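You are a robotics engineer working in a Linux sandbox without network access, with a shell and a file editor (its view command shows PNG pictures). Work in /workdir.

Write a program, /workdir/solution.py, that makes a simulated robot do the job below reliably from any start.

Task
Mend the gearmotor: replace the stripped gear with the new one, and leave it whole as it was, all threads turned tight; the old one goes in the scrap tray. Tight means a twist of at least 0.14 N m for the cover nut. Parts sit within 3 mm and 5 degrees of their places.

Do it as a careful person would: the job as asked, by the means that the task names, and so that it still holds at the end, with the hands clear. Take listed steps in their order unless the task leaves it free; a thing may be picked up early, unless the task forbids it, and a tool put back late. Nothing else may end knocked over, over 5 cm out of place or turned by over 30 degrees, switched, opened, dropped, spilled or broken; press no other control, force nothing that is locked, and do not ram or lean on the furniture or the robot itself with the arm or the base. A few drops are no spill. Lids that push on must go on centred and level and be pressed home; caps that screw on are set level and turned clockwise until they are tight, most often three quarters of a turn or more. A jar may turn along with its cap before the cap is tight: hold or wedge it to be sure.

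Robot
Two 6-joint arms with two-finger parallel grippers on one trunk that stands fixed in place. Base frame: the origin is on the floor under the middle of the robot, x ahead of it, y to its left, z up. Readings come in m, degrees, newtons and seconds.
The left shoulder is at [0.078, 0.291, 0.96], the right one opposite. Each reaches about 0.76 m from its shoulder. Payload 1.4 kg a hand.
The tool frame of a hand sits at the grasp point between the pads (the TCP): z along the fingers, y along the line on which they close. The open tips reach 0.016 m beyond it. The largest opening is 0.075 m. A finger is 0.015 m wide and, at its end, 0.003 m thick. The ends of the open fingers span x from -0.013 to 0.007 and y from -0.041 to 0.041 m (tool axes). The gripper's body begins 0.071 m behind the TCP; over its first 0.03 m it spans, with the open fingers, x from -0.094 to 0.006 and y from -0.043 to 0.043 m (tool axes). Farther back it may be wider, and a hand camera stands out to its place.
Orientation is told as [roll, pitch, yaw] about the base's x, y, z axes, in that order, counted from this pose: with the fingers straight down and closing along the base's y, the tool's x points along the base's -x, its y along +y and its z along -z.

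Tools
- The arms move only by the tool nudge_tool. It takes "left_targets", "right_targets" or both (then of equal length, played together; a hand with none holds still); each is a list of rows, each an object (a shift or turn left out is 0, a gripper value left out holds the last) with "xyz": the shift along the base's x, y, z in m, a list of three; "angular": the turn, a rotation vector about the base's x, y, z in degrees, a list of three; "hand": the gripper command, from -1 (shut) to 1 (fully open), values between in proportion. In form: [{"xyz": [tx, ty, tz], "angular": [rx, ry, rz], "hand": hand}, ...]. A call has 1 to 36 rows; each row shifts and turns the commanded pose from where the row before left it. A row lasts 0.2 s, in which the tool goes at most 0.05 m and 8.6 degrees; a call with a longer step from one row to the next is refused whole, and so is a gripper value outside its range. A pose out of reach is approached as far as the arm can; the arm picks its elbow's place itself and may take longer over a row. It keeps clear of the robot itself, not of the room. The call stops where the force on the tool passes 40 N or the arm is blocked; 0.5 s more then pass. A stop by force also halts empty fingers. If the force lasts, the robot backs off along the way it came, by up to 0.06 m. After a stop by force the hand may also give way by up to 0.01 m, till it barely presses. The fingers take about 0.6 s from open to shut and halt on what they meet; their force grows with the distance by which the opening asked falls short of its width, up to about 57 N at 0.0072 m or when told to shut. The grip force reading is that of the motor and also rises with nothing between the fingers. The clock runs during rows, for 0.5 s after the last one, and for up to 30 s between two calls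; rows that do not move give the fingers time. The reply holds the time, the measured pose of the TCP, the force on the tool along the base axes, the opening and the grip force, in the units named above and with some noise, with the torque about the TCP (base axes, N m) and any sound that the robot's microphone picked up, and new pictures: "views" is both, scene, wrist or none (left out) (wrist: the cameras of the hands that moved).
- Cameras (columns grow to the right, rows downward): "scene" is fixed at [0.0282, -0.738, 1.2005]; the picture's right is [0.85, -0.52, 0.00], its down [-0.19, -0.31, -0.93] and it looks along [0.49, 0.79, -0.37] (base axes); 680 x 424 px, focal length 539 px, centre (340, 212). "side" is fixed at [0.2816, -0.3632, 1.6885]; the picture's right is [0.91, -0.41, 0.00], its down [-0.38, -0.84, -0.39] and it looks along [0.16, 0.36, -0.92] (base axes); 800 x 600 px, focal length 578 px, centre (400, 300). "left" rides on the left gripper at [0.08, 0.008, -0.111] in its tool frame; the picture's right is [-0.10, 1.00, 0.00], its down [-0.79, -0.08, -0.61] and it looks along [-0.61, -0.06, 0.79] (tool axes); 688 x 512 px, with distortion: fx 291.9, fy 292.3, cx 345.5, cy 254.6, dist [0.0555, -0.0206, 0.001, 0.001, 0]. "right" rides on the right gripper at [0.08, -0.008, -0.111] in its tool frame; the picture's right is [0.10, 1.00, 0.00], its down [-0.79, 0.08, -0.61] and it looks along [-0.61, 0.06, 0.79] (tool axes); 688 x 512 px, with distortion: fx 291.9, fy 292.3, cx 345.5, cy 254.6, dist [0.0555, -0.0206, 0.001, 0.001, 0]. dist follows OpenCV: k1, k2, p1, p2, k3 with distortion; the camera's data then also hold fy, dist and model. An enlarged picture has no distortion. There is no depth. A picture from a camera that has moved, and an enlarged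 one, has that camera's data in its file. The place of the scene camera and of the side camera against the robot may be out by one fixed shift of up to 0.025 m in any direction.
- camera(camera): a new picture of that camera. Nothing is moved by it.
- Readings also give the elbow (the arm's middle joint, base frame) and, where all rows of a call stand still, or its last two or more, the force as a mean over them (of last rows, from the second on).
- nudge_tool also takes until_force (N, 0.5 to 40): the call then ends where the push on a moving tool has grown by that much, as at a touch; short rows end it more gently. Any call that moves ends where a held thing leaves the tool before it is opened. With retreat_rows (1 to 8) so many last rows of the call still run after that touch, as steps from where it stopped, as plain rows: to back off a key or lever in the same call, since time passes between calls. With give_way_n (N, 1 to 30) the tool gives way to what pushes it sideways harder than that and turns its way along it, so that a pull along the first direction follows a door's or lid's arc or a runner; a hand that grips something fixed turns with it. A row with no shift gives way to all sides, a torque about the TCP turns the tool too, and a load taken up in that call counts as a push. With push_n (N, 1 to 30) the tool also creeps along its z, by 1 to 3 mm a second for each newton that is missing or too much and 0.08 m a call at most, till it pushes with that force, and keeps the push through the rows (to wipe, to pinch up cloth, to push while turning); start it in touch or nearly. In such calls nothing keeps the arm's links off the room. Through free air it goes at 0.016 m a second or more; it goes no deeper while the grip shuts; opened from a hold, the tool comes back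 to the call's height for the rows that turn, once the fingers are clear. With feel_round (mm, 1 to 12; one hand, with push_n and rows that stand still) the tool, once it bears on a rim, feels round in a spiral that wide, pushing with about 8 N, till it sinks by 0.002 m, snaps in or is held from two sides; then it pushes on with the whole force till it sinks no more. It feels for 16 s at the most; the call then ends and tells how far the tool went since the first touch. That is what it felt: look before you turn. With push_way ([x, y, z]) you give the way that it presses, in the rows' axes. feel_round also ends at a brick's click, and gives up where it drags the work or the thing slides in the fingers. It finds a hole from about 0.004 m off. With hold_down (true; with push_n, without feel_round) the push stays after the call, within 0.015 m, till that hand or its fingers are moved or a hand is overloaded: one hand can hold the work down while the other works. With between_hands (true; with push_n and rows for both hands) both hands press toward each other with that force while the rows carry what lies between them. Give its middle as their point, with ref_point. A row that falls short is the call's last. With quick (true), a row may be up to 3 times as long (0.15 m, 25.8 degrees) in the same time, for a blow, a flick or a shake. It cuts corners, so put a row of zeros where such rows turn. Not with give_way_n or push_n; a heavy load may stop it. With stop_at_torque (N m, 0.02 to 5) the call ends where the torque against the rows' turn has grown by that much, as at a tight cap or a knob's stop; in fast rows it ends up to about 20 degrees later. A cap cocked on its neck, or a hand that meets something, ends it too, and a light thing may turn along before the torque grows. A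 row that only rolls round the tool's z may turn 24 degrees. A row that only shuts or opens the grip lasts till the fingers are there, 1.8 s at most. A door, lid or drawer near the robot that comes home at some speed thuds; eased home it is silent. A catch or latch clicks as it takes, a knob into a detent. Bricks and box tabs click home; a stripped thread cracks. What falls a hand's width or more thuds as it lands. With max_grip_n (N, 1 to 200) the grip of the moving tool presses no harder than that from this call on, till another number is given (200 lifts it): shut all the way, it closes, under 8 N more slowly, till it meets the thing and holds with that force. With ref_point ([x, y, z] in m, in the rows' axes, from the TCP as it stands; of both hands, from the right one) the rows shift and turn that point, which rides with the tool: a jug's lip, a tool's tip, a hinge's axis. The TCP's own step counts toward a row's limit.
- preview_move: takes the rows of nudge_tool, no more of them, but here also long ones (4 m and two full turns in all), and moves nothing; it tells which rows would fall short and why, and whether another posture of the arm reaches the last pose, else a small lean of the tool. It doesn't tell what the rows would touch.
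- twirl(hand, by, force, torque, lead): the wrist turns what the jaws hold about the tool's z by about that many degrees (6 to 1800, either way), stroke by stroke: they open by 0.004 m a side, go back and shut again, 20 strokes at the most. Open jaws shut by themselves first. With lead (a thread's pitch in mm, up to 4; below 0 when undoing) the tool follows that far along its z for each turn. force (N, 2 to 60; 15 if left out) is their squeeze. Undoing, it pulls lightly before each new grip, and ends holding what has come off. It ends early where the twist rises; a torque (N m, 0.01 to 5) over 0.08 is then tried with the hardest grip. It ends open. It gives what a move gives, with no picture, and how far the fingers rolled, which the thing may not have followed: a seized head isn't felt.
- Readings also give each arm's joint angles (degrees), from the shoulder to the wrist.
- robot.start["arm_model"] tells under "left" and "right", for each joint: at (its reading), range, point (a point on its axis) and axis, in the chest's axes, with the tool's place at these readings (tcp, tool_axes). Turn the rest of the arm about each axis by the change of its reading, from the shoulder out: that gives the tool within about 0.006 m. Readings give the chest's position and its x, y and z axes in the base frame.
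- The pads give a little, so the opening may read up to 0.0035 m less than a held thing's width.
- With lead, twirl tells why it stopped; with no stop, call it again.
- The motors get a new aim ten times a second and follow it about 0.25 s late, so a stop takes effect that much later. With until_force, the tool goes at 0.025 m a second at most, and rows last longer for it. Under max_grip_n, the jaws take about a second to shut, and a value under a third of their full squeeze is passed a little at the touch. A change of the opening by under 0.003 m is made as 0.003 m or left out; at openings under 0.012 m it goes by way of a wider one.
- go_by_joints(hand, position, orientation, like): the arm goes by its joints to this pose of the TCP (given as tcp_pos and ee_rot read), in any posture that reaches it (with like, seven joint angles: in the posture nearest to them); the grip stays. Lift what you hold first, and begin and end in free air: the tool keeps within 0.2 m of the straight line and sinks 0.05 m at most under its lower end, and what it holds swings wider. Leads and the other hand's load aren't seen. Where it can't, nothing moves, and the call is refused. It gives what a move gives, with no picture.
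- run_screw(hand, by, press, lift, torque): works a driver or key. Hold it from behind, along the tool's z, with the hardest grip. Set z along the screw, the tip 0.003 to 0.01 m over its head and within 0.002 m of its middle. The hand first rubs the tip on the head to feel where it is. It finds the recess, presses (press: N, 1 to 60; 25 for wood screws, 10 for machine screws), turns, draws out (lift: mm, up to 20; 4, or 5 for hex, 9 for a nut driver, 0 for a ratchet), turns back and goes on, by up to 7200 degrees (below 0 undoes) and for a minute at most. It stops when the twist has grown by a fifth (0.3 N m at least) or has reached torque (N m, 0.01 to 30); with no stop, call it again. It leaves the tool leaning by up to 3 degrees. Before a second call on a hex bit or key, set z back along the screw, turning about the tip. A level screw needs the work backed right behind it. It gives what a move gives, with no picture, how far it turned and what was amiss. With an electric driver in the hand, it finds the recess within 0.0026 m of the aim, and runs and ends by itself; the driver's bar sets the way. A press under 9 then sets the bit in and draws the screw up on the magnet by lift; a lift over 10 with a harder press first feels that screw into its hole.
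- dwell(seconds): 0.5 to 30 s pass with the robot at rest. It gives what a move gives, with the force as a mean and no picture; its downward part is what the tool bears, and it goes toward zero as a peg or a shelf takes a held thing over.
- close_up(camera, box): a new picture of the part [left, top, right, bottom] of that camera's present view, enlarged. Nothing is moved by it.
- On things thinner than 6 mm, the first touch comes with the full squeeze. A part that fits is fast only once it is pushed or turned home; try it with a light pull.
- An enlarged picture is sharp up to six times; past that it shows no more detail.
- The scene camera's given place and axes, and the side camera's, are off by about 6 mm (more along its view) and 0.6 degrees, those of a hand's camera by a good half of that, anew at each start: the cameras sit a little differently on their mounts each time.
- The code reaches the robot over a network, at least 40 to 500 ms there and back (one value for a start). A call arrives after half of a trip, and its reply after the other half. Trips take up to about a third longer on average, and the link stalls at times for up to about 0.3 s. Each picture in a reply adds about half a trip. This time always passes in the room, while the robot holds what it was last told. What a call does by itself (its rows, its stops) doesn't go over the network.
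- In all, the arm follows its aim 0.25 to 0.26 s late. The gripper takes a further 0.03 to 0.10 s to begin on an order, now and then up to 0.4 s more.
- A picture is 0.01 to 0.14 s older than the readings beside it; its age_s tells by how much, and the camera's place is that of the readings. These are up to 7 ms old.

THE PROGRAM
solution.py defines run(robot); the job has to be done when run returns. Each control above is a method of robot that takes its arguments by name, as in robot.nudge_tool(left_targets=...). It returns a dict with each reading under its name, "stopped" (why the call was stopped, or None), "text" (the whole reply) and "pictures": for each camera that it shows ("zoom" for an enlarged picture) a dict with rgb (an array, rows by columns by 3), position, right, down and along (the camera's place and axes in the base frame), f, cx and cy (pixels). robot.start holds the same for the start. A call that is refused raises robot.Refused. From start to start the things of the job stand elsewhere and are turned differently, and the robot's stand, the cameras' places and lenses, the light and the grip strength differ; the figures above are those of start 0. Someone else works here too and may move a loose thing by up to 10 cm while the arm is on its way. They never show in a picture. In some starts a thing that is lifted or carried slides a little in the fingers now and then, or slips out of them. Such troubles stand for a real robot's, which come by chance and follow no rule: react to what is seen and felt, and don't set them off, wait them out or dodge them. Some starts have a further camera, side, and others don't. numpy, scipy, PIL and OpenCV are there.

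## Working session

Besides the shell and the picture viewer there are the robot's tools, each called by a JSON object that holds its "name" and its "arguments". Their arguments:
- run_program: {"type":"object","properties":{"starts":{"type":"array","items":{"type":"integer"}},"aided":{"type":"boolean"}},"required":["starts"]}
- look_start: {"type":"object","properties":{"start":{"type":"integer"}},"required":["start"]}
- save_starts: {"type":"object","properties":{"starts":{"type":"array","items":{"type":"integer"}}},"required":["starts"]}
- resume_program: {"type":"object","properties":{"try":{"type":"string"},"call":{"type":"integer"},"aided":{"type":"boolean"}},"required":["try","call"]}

Start 0 reads:
time: 0.0
left_tcp_pos: [0.2945, 0.1568, 1.0121]
left_ee_rot: [-0.4, -0.1, 0.0]
left_contact_force: [-0.6, 1.3, -0.2]
left_torque: [-0.02, 0.0, 0.04]
left_width: 0.0751
left_grasp_force: 0.0
left_joint angles: [27.1, 9.1, 0.0, 87.4, 83.2, 89.7, 27.0]
left_elbow: [0.1149, 0.2719, 1.2211]
right_tcp_pos: [0.259, -0.0898, 1.0119]
right_ee_rot: [0.3, -0.5, 0.2]
right_contact_force: [0.0, 0.0, -0.4]
right_torque: [0.02, 0.01, 0.01]
right_width: 0.0751
right_grasp_force: 0.1
right_joint angles: [40.9, 10.7, 0.0, 85.4, 83.3, 90.1, 40.7]
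right_elbow: [0.1122, -0.2551, 1.2189]
chest position: [0.0, 0.0001, 0.9601]
chest axes: [[1.0, 0.0, 0.0], [0.0, 1.0, 0.0], [0.0, 0.0, 1.0]]
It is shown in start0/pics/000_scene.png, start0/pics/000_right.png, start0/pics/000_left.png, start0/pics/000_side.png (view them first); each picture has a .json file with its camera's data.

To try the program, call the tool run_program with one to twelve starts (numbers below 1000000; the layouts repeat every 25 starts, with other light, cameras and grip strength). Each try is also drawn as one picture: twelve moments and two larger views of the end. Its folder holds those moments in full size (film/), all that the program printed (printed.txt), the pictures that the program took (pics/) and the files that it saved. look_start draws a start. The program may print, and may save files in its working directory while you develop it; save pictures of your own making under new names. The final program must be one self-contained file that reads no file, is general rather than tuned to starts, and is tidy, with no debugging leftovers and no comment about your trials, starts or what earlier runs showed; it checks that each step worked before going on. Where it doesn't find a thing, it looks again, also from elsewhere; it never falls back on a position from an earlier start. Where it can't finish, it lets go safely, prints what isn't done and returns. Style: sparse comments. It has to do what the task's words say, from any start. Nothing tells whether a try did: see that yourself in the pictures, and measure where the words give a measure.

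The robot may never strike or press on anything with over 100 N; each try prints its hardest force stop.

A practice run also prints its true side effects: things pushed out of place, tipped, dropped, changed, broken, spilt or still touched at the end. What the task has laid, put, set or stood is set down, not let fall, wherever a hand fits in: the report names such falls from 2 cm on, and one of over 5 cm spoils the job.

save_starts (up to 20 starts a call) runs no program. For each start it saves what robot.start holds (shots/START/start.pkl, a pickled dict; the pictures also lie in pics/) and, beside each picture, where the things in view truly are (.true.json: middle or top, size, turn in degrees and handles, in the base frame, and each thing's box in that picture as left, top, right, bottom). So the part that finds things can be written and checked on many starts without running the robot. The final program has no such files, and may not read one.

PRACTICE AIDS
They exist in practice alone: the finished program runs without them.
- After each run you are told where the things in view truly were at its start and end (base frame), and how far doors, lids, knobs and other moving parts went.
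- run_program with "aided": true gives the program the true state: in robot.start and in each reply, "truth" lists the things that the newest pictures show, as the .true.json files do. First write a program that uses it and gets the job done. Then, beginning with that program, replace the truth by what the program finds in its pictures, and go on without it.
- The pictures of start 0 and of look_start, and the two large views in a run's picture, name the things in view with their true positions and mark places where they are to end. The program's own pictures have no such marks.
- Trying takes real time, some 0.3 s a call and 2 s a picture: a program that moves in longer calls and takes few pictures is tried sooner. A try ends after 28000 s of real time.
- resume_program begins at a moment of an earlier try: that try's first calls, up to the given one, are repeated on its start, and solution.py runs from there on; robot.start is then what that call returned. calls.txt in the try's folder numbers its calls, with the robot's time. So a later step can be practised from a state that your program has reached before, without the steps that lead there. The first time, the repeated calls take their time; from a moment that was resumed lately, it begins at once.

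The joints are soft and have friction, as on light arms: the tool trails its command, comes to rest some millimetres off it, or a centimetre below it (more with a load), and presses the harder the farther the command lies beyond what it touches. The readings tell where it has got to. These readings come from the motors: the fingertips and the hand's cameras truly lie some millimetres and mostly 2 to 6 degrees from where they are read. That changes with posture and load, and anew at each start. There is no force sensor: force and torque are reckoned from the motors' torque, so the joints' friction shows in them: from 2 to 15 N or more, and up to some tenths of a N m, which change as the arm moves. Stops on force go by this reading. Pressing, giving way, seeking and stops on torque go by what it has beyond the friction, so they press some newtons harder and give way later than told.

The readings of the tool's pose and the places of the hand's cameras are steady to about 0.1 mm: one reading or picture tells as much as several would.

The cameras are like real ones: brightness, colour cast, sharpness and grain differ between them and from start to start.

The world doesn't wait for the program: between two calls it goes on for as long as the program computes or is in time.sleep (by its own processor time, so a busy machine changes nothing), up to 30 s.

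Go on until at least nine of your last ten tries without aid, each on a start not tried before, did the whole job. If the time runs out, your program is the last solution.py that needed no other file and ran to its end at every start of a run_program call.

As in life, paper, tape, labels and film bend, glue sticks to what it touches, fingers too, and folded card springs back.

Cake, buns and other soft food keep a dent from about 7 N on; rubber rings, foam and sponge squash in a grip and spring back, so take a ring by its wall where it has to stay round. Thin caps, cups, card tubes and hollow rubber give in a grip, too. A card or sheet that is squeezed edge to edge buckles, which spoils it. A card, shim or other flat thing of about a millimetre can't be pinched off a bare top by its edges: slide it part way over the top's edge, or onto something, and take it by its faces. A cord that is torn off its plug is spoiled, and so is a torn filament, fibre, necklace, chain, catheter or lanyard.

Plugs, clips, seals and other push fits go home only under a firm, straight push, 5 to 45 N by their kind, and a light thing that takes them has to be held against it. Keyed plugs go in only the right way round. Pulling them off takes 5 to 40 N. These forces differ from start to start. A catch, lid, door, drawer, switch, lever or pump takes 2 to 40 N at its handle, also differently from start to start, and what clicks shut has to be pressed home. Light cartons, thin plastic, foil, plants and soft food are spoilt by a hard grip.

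```bash
cd /workdir; ls -laR . | head -50; for f in start0/pics/*.json; do echo $f; cat $f; echo; done; python3 -c "import cv2, scipy, numpy; print(cv2.__version__, scipy.__version__, numpy.__version__)"; nproc; free -g
```

```text
.:
total 16
drwxr-xr-x  4 agent agent 4096 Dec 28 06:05 .
drwxr-xr-x 22 root  root  4096 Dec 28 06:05 ..
drwxr-xr-x  2 agent agent 4096 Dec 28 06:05 pics
drwxr-xr-x  3 agent agent 4096 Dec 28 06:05 start0

./pics:
total 8
drwxr-xr-x 2 agent agent 4096 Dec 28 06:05 .
drwxr-xr-x 4 agent agent 4096 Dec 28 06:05 ..

./start0:
total 12
drwxr-xr-x 3 agent agent 4096 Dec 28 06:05 .
drwxr-xr-x 4 agent agent 4096 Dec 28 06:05 ..
drwxr-xr-x 2 agent agent 4096 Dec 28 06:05 pics

./start0/pics:
total 2092
drwxr-xr-x 2 agent agent   4096 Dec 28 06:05 .
drwxr-xr-x 3 agent agent   4096 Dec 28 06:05 ..
-rw-r--r-- 1 agent agent    276 Jan  1  1970 000_left.json
-rw-r--r-- 1 agent agent 494390 Jan  1  1970 000_left.png
-rw-r--r-- 1 agent agent    274 Jan  1  1970 000_right.json
-rw-r--r-- 1 agent agent 385722 Jan  1  1970 000_right.png
-rw-r--r-- 1 agent agent    198 Jan  1  1970 000_scene.json
-rw-r--r-- 1 agent agent 429168 Jan  1  1970 000_scene.png
-rw-r--r-- 1 agent agent    198 Jan  1  1970 000_side.json
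-rw-r--r-- 1 agent agent 800895 Jan  1  1970 000_side.png
start0/pics/000_left.json
{"position": [0.2134, 0.1642, 1.1232], "right": [0.0989, 0.9951, -0.0073], "down": [0.7867, -0.0737, 0.6129], "along": [0.6093, -0.0664, -0.7901], "f": 291.9, "cx": 345.5, "cy": 254.6, "fy": 292.3, "dist": [0.0555, -0.0206, 0.001, 0.001, 0], "model": "radial", "age_s": 0.054}
start0/pics/000_right.json
{"position": [0.1784, -0.0986, 1.1221], "right": [-0.1003, 0.995, 0.0045], "down": [0.7823, 0.0761, 0.6182], "along": [0.6147, 0.0655, -0.7861], "f": 291.9, "cx": 345.5, "cy": 254.6, "fy": 292.3, "dist": [0.0555, -0.0206, 0.001, 0.001, 0], "model": "radial", "age_s": 0.039}
start0/pics/000_scene.json
{"position": [0.0282, -0.738, 1.2005], "right": [0.8534, -0.5212, 0.0], "down": [-0.1903, -0.3117, -0.9309], "along": [0.4852, 0.7945, -0.3652], "f": 538.7, "cx": 340.0, "cy": 212.0, "age_s": 0.089}
start0/pics/000_side.json
{"position": [0.2816, -0.3632, 1.6885], "right": [0.9119, -0.4105, 0.0], "down": [-0.3773, -0.8381, -0.394], "along": [0.1617, 0.3593, -0.9191], "f": 577.9, "cx": 400.0, "cy": 300.0, "age_s": 0.062}
4.12.0 1.16.1 2.3.5
2
               total        used        free      shared  buff/cache   available
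Mem:               3           0           3           0           0           3
Swap:              0           0           0
```

View /workdir/start0/pics/000_scene.png

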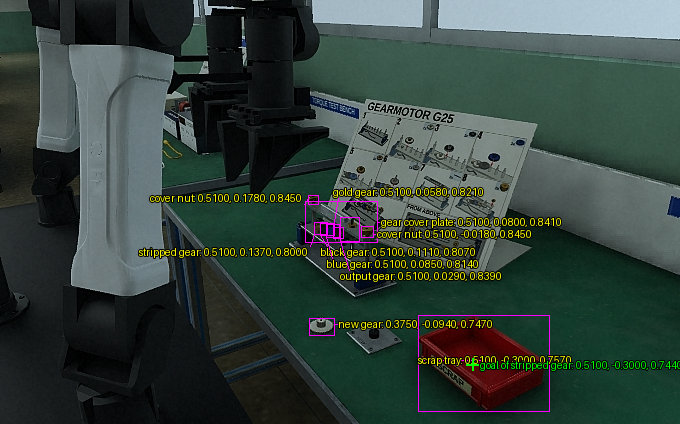

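View /workdir/start0/pics/000_right.png

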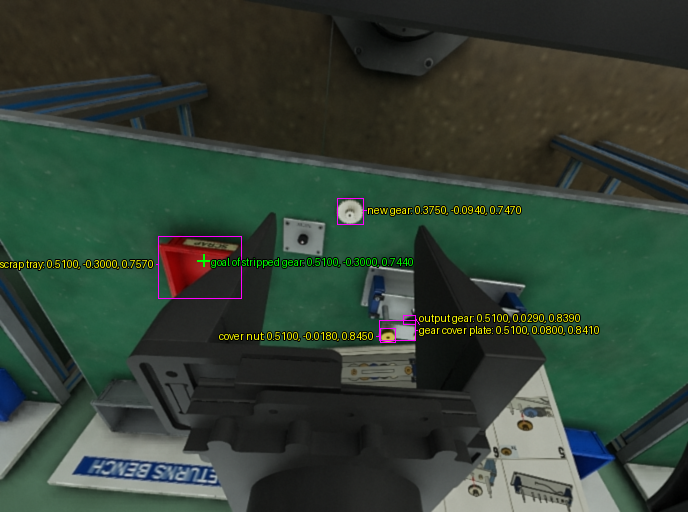

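View /workdir/start0/pics/000_left.png

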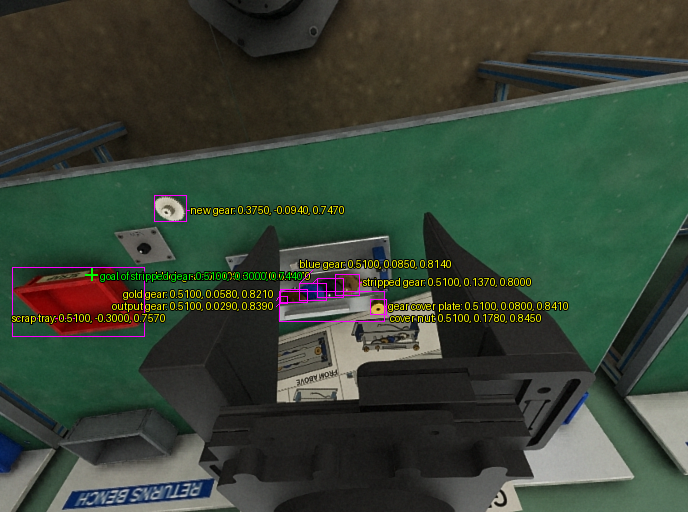

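View /workdir/start0/pics/000_side.png

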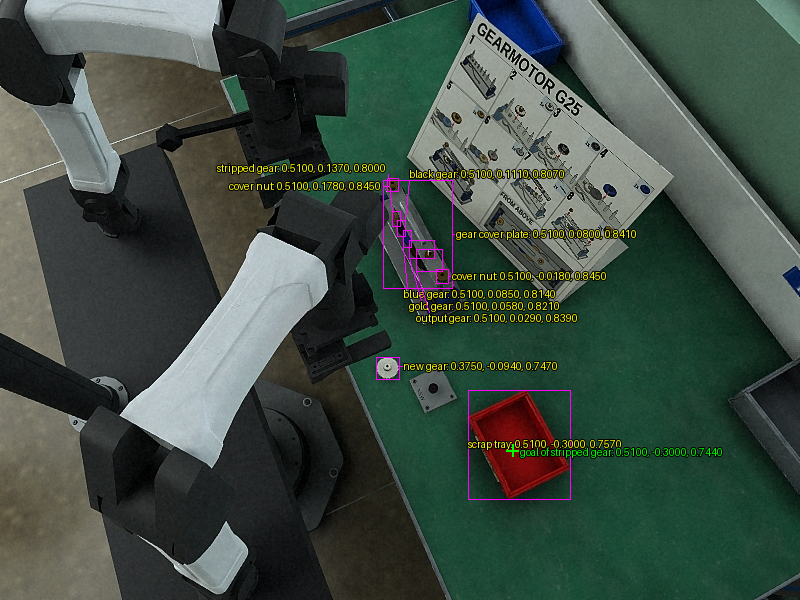

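{"name": "save_starts", "arguments": {"starts": [0,1,2,3,4,5,6,7,8,9,10,11,12,13,14,15,16,17,18,19]}}

```text
shots/0: start.pkl, pics/000_scene.true.json, pics/000_right.true.json, pics/000_left.true.json, pics/000_side.true.json
shots/1: start.pkl, pics/000_scene.true.json, pics/000_right.true.json, pics/000_left.true.json, pics/000_side.true.json
shots/2: start.pkl, pics/000_scene.true.json, pics/000_right.true.json, pics/000_left.true.json, pics/000_side.true.json
shots/3: start.pkl, pics/000_scene.true.json, pics/000_right.true.json, pics/000_left.true.json, pics/000_side.true.json
shots/4: start.pkl, pics/000_scene.true.json, pics/000_right.true.json, pics/000_left.true.json, pics/000_side.true.json
shots/5: start.pkl, pics/000_scene.true.json, pics/000_right.true.json, pics/000_left.true.json, pics/000_side.true.json
shots/6: start.pkl, pics/000_scene.true.json, pics/000_right.true.json, pics/000_left.true.json, pics/000_side.true.json
shots/7: start.pkl, pics/000_scene.true.json, pics/000_right.true.json, pics/000_left.true.json, pics/000_side.true.json
shots/8: start.pkl, pics/000_scene.true.json, pics/000_right.true.json, pics/000_left.true.json, pics/000_side.true.json
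shots/9: start.pkl, pics/000_scene.true.json, pics/000_right.true.json, pics/000_left.true.json, pics/000_side.true.json
shots/10: start.pkl, pics/000_scene.true.json, pics/000_right.true.json, pics/000_left.true.json, pics/000_side.true.json
shots/11: start.pkl, pics/000_scene.true.json, pics/000_right.true.json, pics/000_left.true.json, pics/000_side.true.json
shots/12: start.pkl, pics/000_scene.true.json, pics/000_right.true.json, pics/000_left.true.json, pics/000_side.true.json
shots/13: start.pkl, pics/000_scene.true.json, pics/000_right.true.json, pics/000_left.true.json, pics/000_side.true.json
shots/14: start.pkl, pics/000_scene.true.json, pics/000_right.true.json, pics/000_left.true.json, pics/000_side.true.json
shots/15: start.pkl, pics/000_scene.true.json, pics/000_right.true.json, pics/000_left.true.json, pics/000_side.true.json
shots/16: start.pkl, pics/000_scene.true.json, pics/000_right.true.json, pics/000_left.true.json, pics/000_side.true.json
shots/17: start.pkl, pics/000_scene.true.json, pics/000_right.true.json, pics/000_left.true.json, pics/000_side.true.json
shots/18: start.pkl, pics/000_scene.true.json, pics/000_right.true.json, pics/000_left.true.json, pics/000_side.true.json
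shots/19: start.pkl, pics/000_scene.true.json, pics/000_right.true.json, pics/000_left.true.json, pics/000_side.true.json
```

```bash
cd /workdir; ls shots/0 shots/0/pics; cat shots/0/pics/000_scene.true.json; echo; python3 -c "
import pickle
d=pickle.load(open('shots/0/start.pkl','rb'))
for k,v in d.items():
    if k=='pictures':
        for c,p in v.items(): print(c,{kk:(vv if kk!='rgb' else vv.shape) for kk,vv in p.items()})
    else: print(k,repr(v))
"
```

```text
shots/0:
pics
start.pkl

shots/0/pics:
000_left.json
000_left.png
000_left.true.json
000_right.json
000_right.png
000_right.true.json
000_scene.json
000_scene.png
000_scene.true.json
000_side.json
000_side.png
000_side.true.json
{"time_s": 0.0, "things": [{"name": "new gear", "centre": [0.375, -0.094, 0.747], "size": [0.036, 0.036, 0.015], "yaw": 123.0, "tilt": 0, "foot_top_z": [0.74, 0.755], "box": [309, 318, 334, 335]}, {"name": "black gear", "centre": [0.51, 0.111, 0.807], "size": [0.038, 0.038, 0.015], "yaw": -90.0, "tilt": 0, "foot_top_z": [0.8, 0.815], "box": [320, 223, 334, 235]}, {"name": "blue gear", "centre": [0.51, 0.085, 0.814], "size": [0.04, 0.04, 0.015], "yaw": -90.0, "tilt": 0, "foot_top_z": [0.807, 0.822], "box": [326, 224, 339, 237]}, {"name": "gold gear", "centre": [0.51, 0.058, 0.821], "size": [0.041, 0.041, 0.015], "yaw": -90.0, "tilt": 0, "foot_top_z": [0.814, 0.829], "box": [333, 227, 343, 238]}, {"name": "output gear", "centre": [0.51, 0.029, 0.839], "size": [0.043, 0.043, 0.036], "yaw": -90.0, "tilt": 0, "foot_top_z": [0.821, 0.857], "box": [340, 217, 359, 241]}, {"name": "gear cover plate", "centre": [0.51, 0.08, 0.841], "size": [0.216, 0.028, 0.016], "yaw": -90.0, "tilt": 0, "foot_top_z": [0.833, 0.849], "box": [305, 201, 377, 242]}, {"name": "cover nut", "centre": [0.51, 0.178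, 0.845], "size": [0.02, 0.02, 0.013], "yaw": -90.0, "tilt": 0, "foot_top_z": [0.839, 0.852], "box": [308, 195, 318, 204]}, {"name": "cover nut", "centre": [0.51, -0.018, 0.845], "size": [0.02, 0.02, 0.013], "yaw": -90.0, "tilt": 0, "foot_top_z": [0.839, 0.852], "box": [361, 226, 373, 237]}, {"name": "stripped gear", "centre": [0.51, 0.137, 0.8], "size": [0.036, 0.036, 0.015], "yaw": -90.0, "tilt": 0, "foot_top_z": [0.793, 0.808], "box": [314, 222, 327, 234]}, {"name": "scrap tray", "top": [0.51, -0.3, 0.744], "size": [0.118, 0.088], "yaw": -90.0}, {"name": "scrap tray", "centre": [0.51, -0.3, 0.757], "size": [0.13, 0.1, 0.035], "yaw": -90.0, "tilt": 0, "foot_top_z": [0.74, 0.775], "box": [418, 315, 549, 411]}]}
stopped None
text 'time: 0.0\nleft_tcp_pos: [0.2945, 0.1568, 1.0121]\nleft_ee_rot: [-0.4, -0.1, 0.0]\nleft_contact_force: [-0.6, 1.3, -0.2]\nleft_torque: [-0.02, 0.0, 0.04]\nleft_width: 0.0751\nleft_grasp_force: 0.0\nleft_joint angles: [27.1, 9.1, 0.0, 87.4, 83.2, 89.7, 27.0]\nleft_elbow: [0.1149, 0.2719, 1.2211]\nright_tcp_pos: [0.259, -0.0898, 1.0119]\nright_ee_rot: [0.3, -0.5, 0.2]\nright_contact_force: [0.0, 0.0, -0.4]\nright_torque: [0.02, 0.01, 0.01]\nright_width: 0.0751\nright_grasp_force: 0.1\nright_joint angles: [40.9, 10.7, 0.0, 85.4, 83.3, 90.1, 40.7]\nright_elbow: [0.1122, -0.2551, 1.2189]\nchest position: [0.0, 0.0001, 0.9601]\nchest axes: [[1.0, 0.0, 0.0], [0.0, 1.0, 0.0], [0.0, 0.0, 1.0]]'
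time 0.0
left_tcp_pos [0.2945, 0.1568, 1.0121]
left_ee_rot [-0.4, -0.1, 0.0]
left_contact_force [-0.6, 1.3, -0.2]
left_torque [-0.02, 0.0, 0.04]
left_width 0.0751
left_grasp_force 0.0
left_joint angles [27.1, 9.1, 0.0, 87.4, 83.2, 89.7, 27.0]
left_elbow [0.1149, 0.2719, 1.2211]
right_tcp_pos [0.259, -0.0898, 1.0119]
right_ee_rot [0.3, -0.5, 0.2]
right_contact_force [0.0, 0.0, -0.4]
right_torque [0.02, 0.01, 0.01]
right_width 0.0751
right_grasp_force 0.1
right_joint angles [40.9, 10.7, 0.0, 85.4, 83.3, 90.1, 40.7]
right_elbow [0.1122, -0.2551, 1.2189]
chest position [0.0, 0.0001, 0.9601]
chest axes [[1.0, 0.0, 0.0], [0.0, 1.0, 0.0], [0.0, 0.0, 1.0]]
scene {'position': array([ 0.0282, -0.738 ,  1.2005]), 'right': array([ 0.8534, -0.5212,  0.    ]), 'down': array([-0.1903, -0.3117, -0.9309]), 'along': array([ 0.4852,  0.7945, -0.3652]), 'f': 538.7, 'cx': 340.0, 'cy': 212.0, 'age_s': 0.089, 'rgb': (424, 680, 3)}
right {'position': array([ 0.1784, -0.0986,  1.1221]), 'right': array([-0.1003,  0.995 ,  0.0045]), 'down': array([0.7823, 0.0761, 0.6182]), 'along': array([ 0.6147,  0.0655, -0.7861]), 'f': 291.9, 'cx': 345.5, 'cy': 254.6, 'fy': 292.3, 'dist': array([ 0.0555, -0.0206,  0.001 ,  0.001 ,  0.    ]), 'model': 'radial', 'age_s': 0.039, 'rgb': (512, 688, 3)}
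left {'position': array([0.2134, 0.1642, 1.1232]), 'right': array([ 0.0989,  0.9951, -0.0073]), 'down': array([ 0.7867, -0.0737,  0.6129]), 'along': array([ 0.6093, -0.0664, -0.7901]), 'f': 291.9, 'cx': 345.5, 'cy': 254.6, 'fy': 292.3, 'dist': array([ 0.0555, -0.0206,  0.001 ,  0.001 ,  0.    ]), 'model': 'radial', 'age_s': 0.054, 'rgb': (512, 688, 3)}
side {'position': array([ 0.2816, -0.3632,  1.6885]), 'right': array([ 0.9119, -0.4105,  0.    ]), 'down': array([-0.3773, -0.8381, -0.394 ]), 'along': array([ 0.1617,  0.3593, -0.9191]), 'f': 577.9, 'cx': 400.0, 'cy': 300.0, 'age_s': 0.062, 'rgb': (600, 800, 3)}
arm_model {'left': {'at': [27.06, 9.13, 0.01, 87.39, 83.22, 89.68, 27.02], 'range': [[-148.0, 173.0], [-88.0, 118.0], [0.0, 0.0], [2.0, 175.0], [-88.0, 88.0], [2.0, 178.0], [-118.0, 118.0]], 'point': [[0.06, 0.3, -0.0409], [0.0778, 0.2909, 0.0], [0.0778, 0.2909, 0.0], [0.1151, 0.2718, 0.2607], [0.338, 0.158, 0.2924], [0.3734, 0.1399, 0.2186], [0.3383, 0.1576, 0.1831]], 'axis': [[0.0, 0.0, -1.0], [0.4549, 0.8906, 0.0], [0.0, 0.0, 0.0], [0.4549, 0.8906, 0.0], [0.4549, 0.8906, 0.0], [0.8906, -0.4549, 0.0045], [-0.0015, 0.007, 1.0]], 'slides': [False, False, False, False, False, False, False], 'tcp': [0.2945, 0.1567, 0.0521], 'tool_axes': [[-1.0, 0.0006, -0.0015], [0.0006, 1.0, -0.007], [0.0015, -0.007, -1.0]]}, 'right': {'at': [40.91, 10.71, 0.0, 85.44, 83.26, 90.07, 40.69], 'range': [[-148.0, 173.0], [-88.0, 118.0], [0.0, 0.0], [2.0, 175.0], [-88.0, 88.0], [2.0, 178.0], [-118.0, 118.0]], 'point': [[0.06, -0.3, -0.0409], [0.0751, -0.2869, 0.0], [0.0751, -0.2869, 0.0], [0.1122, -0.2547, 0.2594], [0.3012, -0.091, 0.2928], [0.3316, -0.0647, 0.2192], [0.302, -0.0904, 0.1835]], 'axis': [[0.0, 0.0, 1.0], [-0.6548, 0.7558, 0.0], [0.0, 0.0, 0.0], [-0.6548, 0.7558, 0.0], [-0.6548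, 0.7558, 0.0], [-0.7558, -0.6548, -0.0102], [0.0086, 0.0058, -0.9999]], 'slides': [False, False, False, False, False, False, False], 'tcp': [0.2592, -0.0898, 0.0521], 'tool_axes': [[-1.0, -0.0037, -0.0086], [-0.0037, 1.0, 0.0057], [0.0086, 0.0058, -0.9999]]}}
```

{"name": "save_starts", "arguments": {"starts": [20,21,22,23,24]}}

```text
shots/20: start.pkl, pics/000_scene.true.json, pics/000_right.true.json, pics/000_left.true.json, pics/000_side.true.json
shots/21: start.pkl, pics/000_scene.true.json, pics/000_right.true.json, pics/000_left.true.json, pics/000_side.true.json
shots/22: start.pkl, pics/000_scene.true.json, pics/000_right.true.json, pics/000_left.true.json, pics/000_side.true.json
shots/23: start.pkl, pics/000_scene.true.json, pics/000_right.true.json, pics/000_left.true.json, pics/000_side.true.json
shots/24: start.pkl, pics/000_scene.true.json, pics/000_right.true.json, pics/000_left.true.json, pics/000_side.true.json
```

```bash
cd /workdir; python3 -c "
import json,glob,pickle
for s in range(25):
    th={}
    for f in sorted(glob.glob(f'shots/{s}/pics/*.true.json')):
        for t in json.load(open(f))['things']:
            if 'centre' in t: th[(t['name'],tuple(t['centre']))]=t
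    d=pickle.load(open(f'shots/{s}/start.pkl','rb'))
    print('---',s,list(d['pictures']),d['left_tcp_pos'],d['right_tcp_pos'],d['chest position'])
    for k in sorted(th): t=th[k]; print('   ',t['name'],t['centre'],t['size'],t['yaw'],t['tilt'],t['foot_top_z'])
" > /tmp/all.txt; head -75 /tmp/all.txt; grep -- '---' /tmp/all.txt
```

```text
--- 0 ['scene', 'right', 'left', 'side'] [0.2945, 0.1568, 1.0121] [0.259, -0.0898, 1.0119] [0.0, 0.0001, 0.9601]
    black gear [0.51, 0.111, 0.807] [0.038, 0.038, 0.015] -90.0 0 [0.8, 0.815]
    blue gear [0.51, 0.085, 0.814] [0.04, 0.04, 0.015] -90.0 0 [0.807, 0.822]
    cover nut [0.51, -0.018, 0.845] [0.02, 0.02, 0.013] -90.0 0 [0.839, 0.852]
    cover nut [0.51, 0.178, 0.845] [0.02, 0.02, 0.013] -90.0 0 [0.839, 0.852]
    gear cover plate [0.51, 0.08, 0.841] [0.216, 0.028, 0.016] -90.0 0 [0.833, 0.849]
    gold gear [0.51, 0.058, 0.821] [0.041, 0.041, 0.015] -90.0 0 [0.814, 0.829]
    new gear [0.375, -0.094, 0.747] [0.036, 0.036, 0.015] 123.0 0 [0.74, 0.755]
    output gear [0.51, 0.029, 0.839] [0.043, 0.043, 0.036] -90.0 0 [0.821, 0.857]
    scrap tray [0.51, -0.3, 0.757] [0.13, 0.1, 0.035] -90.0 0 [0.74, 0.775]
    stripped gear [0.51, 0.137, 0.8] [0.036, 0.036, 0.015] -90.0 0 [0.793, 0.808]
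--- 1 ['scene', 'right', 'left', 'side'] [0.3155, 0.2365, 1.0119] [0.2637, -0.0681, 1.011] [0.0001, 0.0, 0.96]
    black gear [0.46, 0.211, 0.807] [0.038, 0.038, 0.015] -90.0 0 [0.8, 0.815]
    blue gear [0.46, 0.185, 0.814] [0.04, 0.04, 0.015] -90.0 0 [0.807, 0.822]
    cover nut [0.46, 0.082, 0.845] [0.02, 0.02, 0.013] -90.0 0 [0.839, 0.852]
    cover nut [0.46, 0.278, 0.845] [0.02, 0.02, 0.013] -90.0 0 [0.839, 0.852]
    gear cover plate [0.46, 0.18, 0.841] [0.216, 0.028, 0.016] -90.0 0 [0.833, 0.849]
    gold gear [0.46, 0.158, 0.821] [0.041, 0.041, 0.015] -90.0 0 [0.814, 0.829]
    leaflet [0.698, 0.079, 0.873] [0.42, 0.193, 0.265] -91.0 0 [0.74, 1.005]
    new gear [0.468, -0.029, 0.747] [0.036, 0.036, 0.015] -23.0 0 [0.74, 0.755]
    output gear [0.46, 0.129, 0.839] [0.043, 0.043, 0.036] -90.0 0 [0.821, 0.857]
    scrap tray [0.46, -0.2, 0.757] [0.13, 0.1, 0.035] -90.0 0 [0.74, 0.775]
    stripped gear [0.46, 0.237, 0.8] [0.036, 0.036, 0.015] -90.0 0 [0.793, 0.808]
--- 2 ['scene', 'right', 'left', 'side'] [0.2951, 0.1579, 1.0118] [0.2631, -0.0714, 1.012] [-0.0001, 0.0002, 0.9602]
    black gear [0.41, 0.161, 0.807] [0.038, 0.038, 0.015] -90.0 0 [0.8, 0.815]
    blue gear [0.41, 0.135, 0.814] [0.04, 0.04, 0.015] -90.0 0 [0.807, 0.822]
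    cover nut [0.41, 0.032, 0.845] [0.02, 0.02, 0.013] -90.0 0 [0.839, 0.852]
    cover nut [0.41, 0.228, 0.845] [0.02, 0.02, 0.013] -90.0 0 [0.839, 0.852]
    gear cover plate [0.41, 0.13, 0.841] [0.216, 0.028, 0.016] -90.0 0 [0.833, 0.849]
    gold gear [0.41, 0.108, 0.821] [0.041, 0.041, 0.015] -90.0 0 [0.814, 0.829]
    leaflet [0.7, 0.147, 0.873] [0.42, 0.193, 0.265] -107.0 0 [0.74, 1.005]
    new gear [0.344, -0.148, 0.75] [0.036, 0.036, 0.015] -134.0 10 [0.739, 0.762]
    output gear [0.41, 0.079, 0.839] [0.043, 0.043, 0.036] -90.0 0 [0.821, 0.857]
    scrap tray [0.41, -0.25, 0.757] [0.13, 0.1, 0.035] -90.0 0 [0.74, 0.775]
    stripped gear [0.41, 0.187, 0.8] [0.036, 0.036, 0.015] -90.0 0 [0.793, 0.808]
--- 3 ['scene', 'right', 'left', 'side'] [0.279, 0.1846, 1.0115] [0.2598, -0.0817, 1.0119] [-0.0001, -0.0001, 0.96]
    black gear [0.51, 0.161, 0.807] [0.038, 0.038, 0.015] -90.0 0 [0.8, 0.815]
    blue gear [0.51, 0.135, 0.814] [0.04, 0.04, 0.015] -90.0 0 [0.807, 0.822]
    cover nut [0.51, 0.032, 0.845] [0.02, 0.02, 0.013] -90.0 0 [0.839, 0.852]
    cover nut [0.51, 0.228, 0.845] [0.02, 0.02, 0.013] -90.0 0 [0.839, 0.852]
    gear cover plate [0.51, 0.13, 0.841] [0.216, 0.028, 0.016] -90.0 0 [0.833, 0.849]
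    gold gear [0.51, 0.108, 0.821] [0.041, 0.041, 0.015] -90.0 0 [0.814, 0.829]
    new gear [0.382, 0.076, 0.747] [0.036, 0.036, 0.015] 103.0 0 [0.74, 0.755]
    output gear [0.51, 0.079, 0.839] [0.043, 0.043, 0.036] -90.0 0 [0.821, 0.857]
    scrap tray [0.51, -0.25, 0.757] [0.13, 0.1, 0.035] -90.0 0 [0.74, 0.775]
    stripped gear [0.51, 0.187, 0.8] [0.036, 0.036, 0.015] -90.0 0 [0.793, 0.808]
--- 4 ['scene', 'right', 'left', 'side'] [0.2801, 0.1788, 1.0119] [0.2534, -0.1043, 1.0118] [0.0001, 0.0, 0.96]
    black gear [0.46, 0.111, 0.807] [0.038, 0.038, 0.015] -90.0 0 [0.8, 0.815]
    blue gear [0.46, 0.085, 0.814] [0.04, 0.04, 0.015] -90.0 0 [0.807, 0.822]
    cover nut [0.46, -0.018, 0.845] [0.02, 0.02, 0.013] -90.0 0 [0.839, 0.852]
    cover nut [0.46, 0.178, 0.845] [0.02, 0.02, 0.013] -90.0 0 [0.839, 0.852]
    gear cover plate [0.46, 0.08, 0.841] [0.216, 0.028, 0.016] -90.0 0 [0.833, 0.849]
    gold gear [0.46, 0.058, 0.821] [0.041, 0.041, 0.015] -90.0 0 [0.814, 0.829]
    new gear [0.375, 0.01, 0.747] [0.036, 0.036, 0.015] 57.0 0 [0.74, 0.755]
    output gear [0.46, 0.029, 0.839] [0.043, 0.043, 0.036] -90.0 0 [0.821, 0.857]
    scrap tray [0.46, -0.3, 0.757] [0.13, 0.1, 0.035] -90.0 0 [0.74, 0.775]
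    stripped gear [0.46, 0.137, 0.8] [0.036, 0.036, 0.015] -90.0 0 [0.793, 0.808]
--- 5 ['scene', 'right', 'left', 'side'] [0.2963, 0.1556, 1.0119] [0.2526, -0.1021, 1.0118] [-0.0002, 0.0002, 0.96]
    black gear [0.46, 0.061, 0.807] [0.038, 0.038, 0.015] -90.0 0 [0.8, 0.815]
    blue gear [0.46, 0.035, 0.814] [0.04, 0.04, 0.015] -90.0 0 [0.807, 0.822]
    cover nut [0.46, -0.068, 0.845] [0.02, 0.02, 0.013] -90.0 0 [0.839, 0.852]
    cover nut [0.46, 0.128, 0.845] [0.02, 0.02, 0.013] -90.0 0 [0.839, 0.852]
    gear cover plate [0.46, 0.03, 0.841] [0.216, 0.028, 0.016] -90.0 0 [0.833, 0.849]
    gold gear [0.46, 0.008, 0.821] [0.041, 0.041, 0.015] -90.0 0 [0.814, 0.829]
    new gear [0.554, -0.043, 0.747] [0.036, 0.036, 0.015] -126.0 0 [0.74, 0.755]
    output gear [0.46, -0.021, 0.839] [0.043, 0.043, 0.036] -90.0 0 [0.821, 0.857]
    scrap tray [0.438, -0.286, 0.757] [0.13, 0.1, 0.035] -153.0 0 [0.74, 0.775]
    stripped gear [0.46, 0.087, 0.8] [0.036, 0.036, 0.015] -90.0 0 [0.793, 0.808]
--- 6 ['scene', 'right', 'left', 'side'] [0.2863, 0.2708, 1.0111] [0.3976, -0.2984, 0.8837] [-0.0001, -0.0001, 0.96]
    black gear [0.51, 0.261, 0.807] [0.038, 0.038, 0.015] -90.0 0 [0.8, 0.815]
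    blue gear [0.51, 0.235, 0.814] [0.04, 0.04, 0.015] -90.0 0 [0.807, 0.822]
    cover nut [0.51, 0.132, 0.845] [0.02, 0.02, 0.013] -90.0 0 [0.839, 0.852]
    cover nut [0.51, 0.328, 0.845] [0.02, 0.02, 0.013] -90.0 0 [0.839, 0.852]
    gear cover plate [0.51, 0.23, 0.841] [0.216, 0.028, 0.016] -90.0 0 [0.833, 0.849]
    gold gear [0.51, 0.208, 0.821] [0.041, 0.041, 0.015] -90.0 0 [0.814, 0.829]
--- 0 ['scene', 'right', 'left', 'side'] [0.2945, 0.1568, 1.0121] [0.259, -0.0898, 1.0119] [0.0, 0.0001, 0.9601]
--- 1 ['scene', 'right', 'left', 'side'] [0.3155, 0.2365, 1.0119] [0.2637, -0.0681, 1.011] [0.0001, 0.0, 0.96]
--- 2 ['scene', 'right', 'left', 'side'] [0.2951, 0.1579, 1.0118] [0.2631, -0.0714, 1.012] [-0.0001, 0.0002, 0.9602]
--- 3 ['scene', 'right', 'left', 'side'] [0.279, 0.1846, 1.0115] [0.2598, -0.0817, 1.0119] [-0.0001, -0.0001, 0.96]
--- 4 ['scene', 'right', 'left', 'side'] [0.2801, 0.1788, 1.0119] [0.2534, -0.1043, 1.0118] [0.0001, 0.0, 0.96]
--- 5 ['scene', 'right', 'left', 'side'] [0.2963, 0.1556, 1.0119] [0.2526, -0.1021, 1.0118] [-0.0002, 0.0002, 0.96]
--- 6 ['scene', 'right', 'left', 'side'] [0.2863, 0.2708, 1.0111] [0.3976, -0.2984, 0.8837] [-0.0001, -0.0001, 0.96]
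--- 7 ['scene', 'right', 'left', 'side'] [0.2609, 0.4613, 1.0104] [0.2585, -0.094, 1.0127] [0.0001, 0.0001, 0.96]
--- 8 ['scene', 'right', 'left', 'side'] [0.2746, 0.1847, 1.0111] [0.2639, -0.0678, 1.0117] [0.0, 0.0001, 0.9601]
--- 9 ['scene', 'right', 'left', 'side'] [0.318, 0.2327, 1.0114] [0.2632, -0.07, 1.0119] [0.0, -0.0002, 0.9601]
--- 10 ['scene', 'right', 'left', 'side'] [0.28, 0.3649, 1.0114] [0.3977, -0.3024, 0.8835] [0.0001, -0.0001, 0.9598]
--- 11 ['scene', 'right', 'left', 'side'] [0.3163, 0.236, 1.0116] [0.2682, -0.0502, 1.0113] [-0.0001, 0.0001, 0.9601]
--- 12 ['scene', 'right', 'left', 'side'] [0.3029, 0.1391, 1.0124] [0.3039, -0.137, 1.0118] [0.0001, -0.0001, 0.9601]
--- 13 ['scene', 'right', 'left', 'side'] [0.2811, 0.1806, 1.0114] [0.2683, -0.047, 1.0121] [-0.0, -0.0, 0.9601]
--- 14 ['scene', 'right', 'left', 'side'] [0.3174, 0.2317, 1.0118] [0.2658, -0.061, 1.0116] [-0.0001, 0.0001, 0.96]
--- 15 ['scene', 'right', 'left', 'side'] [0.2969, 0.155, 1.012] [0.2638, -0.0668, 1.0116] [0.0, 0.0001, 0.9601]
--- 16 ['scene', 'right', 'left', 'side'] [0.3067, 0.2982, 1.0113] [0.3101, -0.423, 1.0117] [-0.0002, 0.0001, 0.96]
--- 17 ['scene', 'right', 'left', 'side'] [0.3058, 0.2983, 1.0106] [0.3084, -0.4149, 1.0118] [-0.0, 0.0001, 0.96]
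--- 18 ['scene', 'right', 'left', 'side'] [0.3127, 0.2423, 1.0119] [0.2616, -0.078, 1.0112] [-0.0, -0.0001, 0.9599]
--- 19 ['scene', 'right', 'left', 'side'] [0.3149, 0.2385, 1.0116] [0.3973, -0.3017, 0.884] [-0.0, 0.0, 0.96]
--- 20 ['scene', 'right', 'left', 'side'] [0.2696, 0.1996, 1.0325] [0.2674, -0.0522, 1.0114] [0.0, -0.0, 0.96]
--- 21 ['scene', 'right', 'left', 'side'] [0.3021, 0.1403, 1.0116] [0.2526, -0.1043, 1.0117] [-0.0002, 0.0001, 0.96]
--- 22 ['scene', 'right', 'left', 'side'] [0.2912, 0.1658, 1.0115] [0.2685, -0.0519, 1.0113] [0.0, 0.0001, 0.96]
--- 23 ['scene', 'right', 'left', 'side'] [0.27, 0.4501, 1.0102] [0.302, -0.1441, 1.0115] [0.0, 0.0001, 0.9602]
--- 24 ['scene', 'right', 'left', 'side'] [0.3068, 0.13, 1.0121] [0.2532, -0.1013, 1.0122] [0.0001, 0.0001, 0.96]
```

```bash
cd /workdir; python3 -c "
import json,glob,pickle
for s in range(25):
    th={}
    for f in sorted(glob.glob(f'shots/{s}/pics/*.true.json')):
        for t in json.load(open(f))['things']:
            if 'centre' in t: th[t['name']]=t
    d=pickle.load(open(f'shots/{s}/start.pkl','rb'))
    g=lambda n:(th[n]['centre'],th[n]['yaw'],th[n]['tilt']) if n in th else None
    print(s,'cov',g('gear cover plate'),'new',g('new gear'),'tray',g('scrap tray'),'str',g('stripped gear')[0] if g('stripped gear') else None,'leaf',g('leaflet'), [n for n in th if n not in ('gear cover plate','new gear','scrap tray','stripped gear','leaflet','black gear','blue gear','gold gear','output gear','cover nut')])
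"
python3 -c "
import pickle,cv2,numpy as np
for cam in ['scene','side']:
  ims=[]
  for s in range(25):
    d=pickle.load(open(f'shots/{s}/start.pkl','rb'))
    im=cv2.resize(d['pictures'][cam]['rgb'],(400,260),interpolation=cv2.INTER_AREA)[:,:,::-1].copy()
    cv2.putText(im,str(s),(5,20),0,0.7,(0,255,255),2)
    ims.append(im)
  cv2.imwrite(f'/tmp/m_{cam}.png',np.vstack([np.hstack(ims[i*5:i*5+5]) for i in range(5)]))
"
```

```text
0 cov ([0.51, 0.08, 0.841], -90.0, 0) new ([0.375, -0.094, 0.747], 123.0, 0) tray ([0.51, -0.3, 0.757], -90.0, 0) str [0.51, 0.137, 0.8] leaf None []
1 cov ([0.46, 0.18, 0.841], -90.0, 0) new ([0.468, -0.029, 0.747], -23.0, 0) tray ([0.46, -0.2, 0.757], -90.0, 0) str [0.46, 0.237, 0.8] leaf ([0.698, 0.079, 0.873], -91.0, 0) []
2 cov ([0.41, 0.13, 0.841], -90.0, 0) new ([0.344, -0.148, 0.75], -134.0, 10) tray ([0.41, -0.25, 0.757], -90.0, 0) str [0.41, 0.187, 0.8] leaf ([0.7, 0.147, 0.873], -107.0, 0) []
3 cov ([0.51, 0.13, 0.841], -90.0, 0) new ([0.382, 0.076, 0.747], 103.0, 0) tray ([0.51, -0.25, 0.757], -90.0, 0) str [0.51, 0.187, 0.8] leaf None []
4 cov ([0.46, 0.08, 0.841], -90.0, 0) new ([0.375, 0.01, 0.747], 57.0, 0) tray ([0.46, -0.3, 0.757], -90.0, 0) str [0.46, 0.137, 0.8] leaf None []
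5 cov ([0.46, 0.03, 0.841], -90.0, 0) new ([0.554, -0.043, 0.747], -126.0, 0) tray ([0.438, -0.286, 0.757], -153.0, 0) str [0.46, 0.087, 0.8] leaf None []
6 cov ([0.51, 0.23, 0.841], -90.0, 0) new ([0.582, 0.218, 0.747], -110.0, 0) tray ([0.51, -0.15, 0.757], -90.0, 0) str [0.51, 0.287, 0.8] leaf None []
7 cov ([0.46, 0.08, 0.841], -90.0, 0) new ([0.293, -0.207, 0.747], 95.0, 0) tray ([0.46, -0.3, 0.757], -90.0, 0) str [0.46, 0.137, 0.8] leaf None []
8 cov ([0.41, 0.13, 0.841], -90.0, 0) new ([0.355, -0.19, 0.747], -11.0, 0) tray ([0.439, -0.075, 0.757], -71.0, 0) str [0.41, 0.187, 0.8] leaf ([0.687, 0.143, 0.873], -81.0, 0) []
9 cov ([0.46, 0.13, 0.841], -90.0, 0) new ([0.54, 0.04, 0.747], -20.0, 0) tray ([0.46, -0.25, 0.757], -90.0, 0) str [0.46, 0.187, 0.8] leaf ([0.711, 0.109, 0.873], -85.0, 0) []
10 cov ([0.46, 0.23, 0.841], -90.0, 0) new ([0.396, 0.313, 0.747], -137.0, 0) tray ([0.46, -0.15, 0.757], -90.0, 0) str [0.46, 0.287, 0.8] leaf None []
11 cov ([0.51, 0.18, 0.841], -90.0, 0) new ([0.483, -0.089, 0.747], -26.0, 0) tray ([0.51, -0.2, 0.757], -90.0, 0) str [0.51, 0.237, 0.8] leaf ([0.685, 0.168, 0.873], -97.0, 0) []
12 cov ([0.46, 0.03, 0.841], -90.0, 0) new ([0.374, 0.115, 0.747], -87.0, 0) tray ([0.46, -0.35, 0.757], -90.0, 0) str [0.46, 0.087, 0.8] leaf None []
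13 cov ([0.46, 0.13, 0.841], -90.0, 0) new ([0.368, -0.083, 0.751], -112.0, 0) tray ([0.46, -0.25, 0.757], -90.0, 0) str [0.46, 0.187, 0.8] leaf ([0.659, 0.149, 0.873], -80.0, 0) []
14 cov ([0.51, 0.18, 0.841], -90.0, 0) new ([0.402, 0.024, 0.747], 26.0, 0) tray ([0.51, -0.2, 0.757], -90.0, 0) str [0.51, 0.237, 0.8] leaf ([0.712, 0.227, 0.873], -90.0, 0) []
15 cov ([0.51, 0.08, 0.841], -90.0, 0) new ([0.446, 0.024, 0.747], 9.0, 0) tray ([0.536, -0.174, 0.757], -61.0, 0) str [0.51, 0.137, 0.8] leaf None []
16 cov ([0.488, -0.233, 0.841], -135.0, 0) new ([0.472, -0.338, 0.751], 100.0, 14) tray ([0.219, -0.502, 0.757], -135.0, 0) str [0.528, -0.193, 0.8] leaf ([0.649, -0.478, 0.873], -149.0, 0) []
17 cov ([0.453, -0.198, 0.841], -135.0, 0) new ([0.452, -0.302, 0.747], 170.0, 0) tray ([0.184, -0.467, 0.757], -135.0, 0) str [0.493, -0.158, 0.8] leaf ([0.544, -0.46, 0.873], -129.0, 0) []
18 cov ([0.51, 0.13, 0.841], -90.0, 0) new ([0.563, 0.166, 0.753], -88.0, 20) tray ([0.51, -0.25, 0.757], -90.0, 0) str [0.51, 0.187, 0.8] leaf None []
19 cov ([0.51, 0.13, 0.841], -90.0, 0) new ([0.436, 0.145, 0.747], -44.0, 0) tray ([0.551, -0.093, 0.757], -51.0, 0) str [0.51, 0.187, 0.8] leaf None []
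20 cov ([0.41, 0.18, 0.841], -90.0, 0) new ([0.387, -0.011, 0.747], -34.0, 0) tray ([0.41, -0.2, 0.757], -90.0, 0) str [0.41, 0.237, 0.8] leaf ([0.66, 0.161, 0.873], -99.0, 0) []
21 cov ([0.46, 0.08, 0.841], -90.0, 0) new ([0.381, -0.06, 0.747], -61.0, 0) tray ([0.503, -0.143, 0.757], 147.0, 0) str [0.46, 0.137, 0.8] leaf None []
22 cov ([0.51, 0.13, 0.841], -90.0, 0) new ([0.404, 0.129, 0.747], -34.0, 0) tray ([0.51, -0.25, 0.757], -90.0, 0) str [0.51, 0.187, 0.8] leaf None []
23 cov ([0.51, 0.03, 0.841], -90.0, 0) new ([0.45, -0.101, 0.752], 2.0, 15) tray ([0.51, -0.35, 0.757], -90.0, 0) str [0.51, 0.087, 0.8] leaf None []
24 cov ([0.46, 0.08, 0.841], -90.0, 0) new ([0.304, -0.209, 0.747], 14.0, 0) tray ([0.46, -0.3, 0.757], -90.0, 0) str [0.46, 0.137, 0.8] leaf ([0.63, 0.113, 0.873], -90.0, 0) []
```

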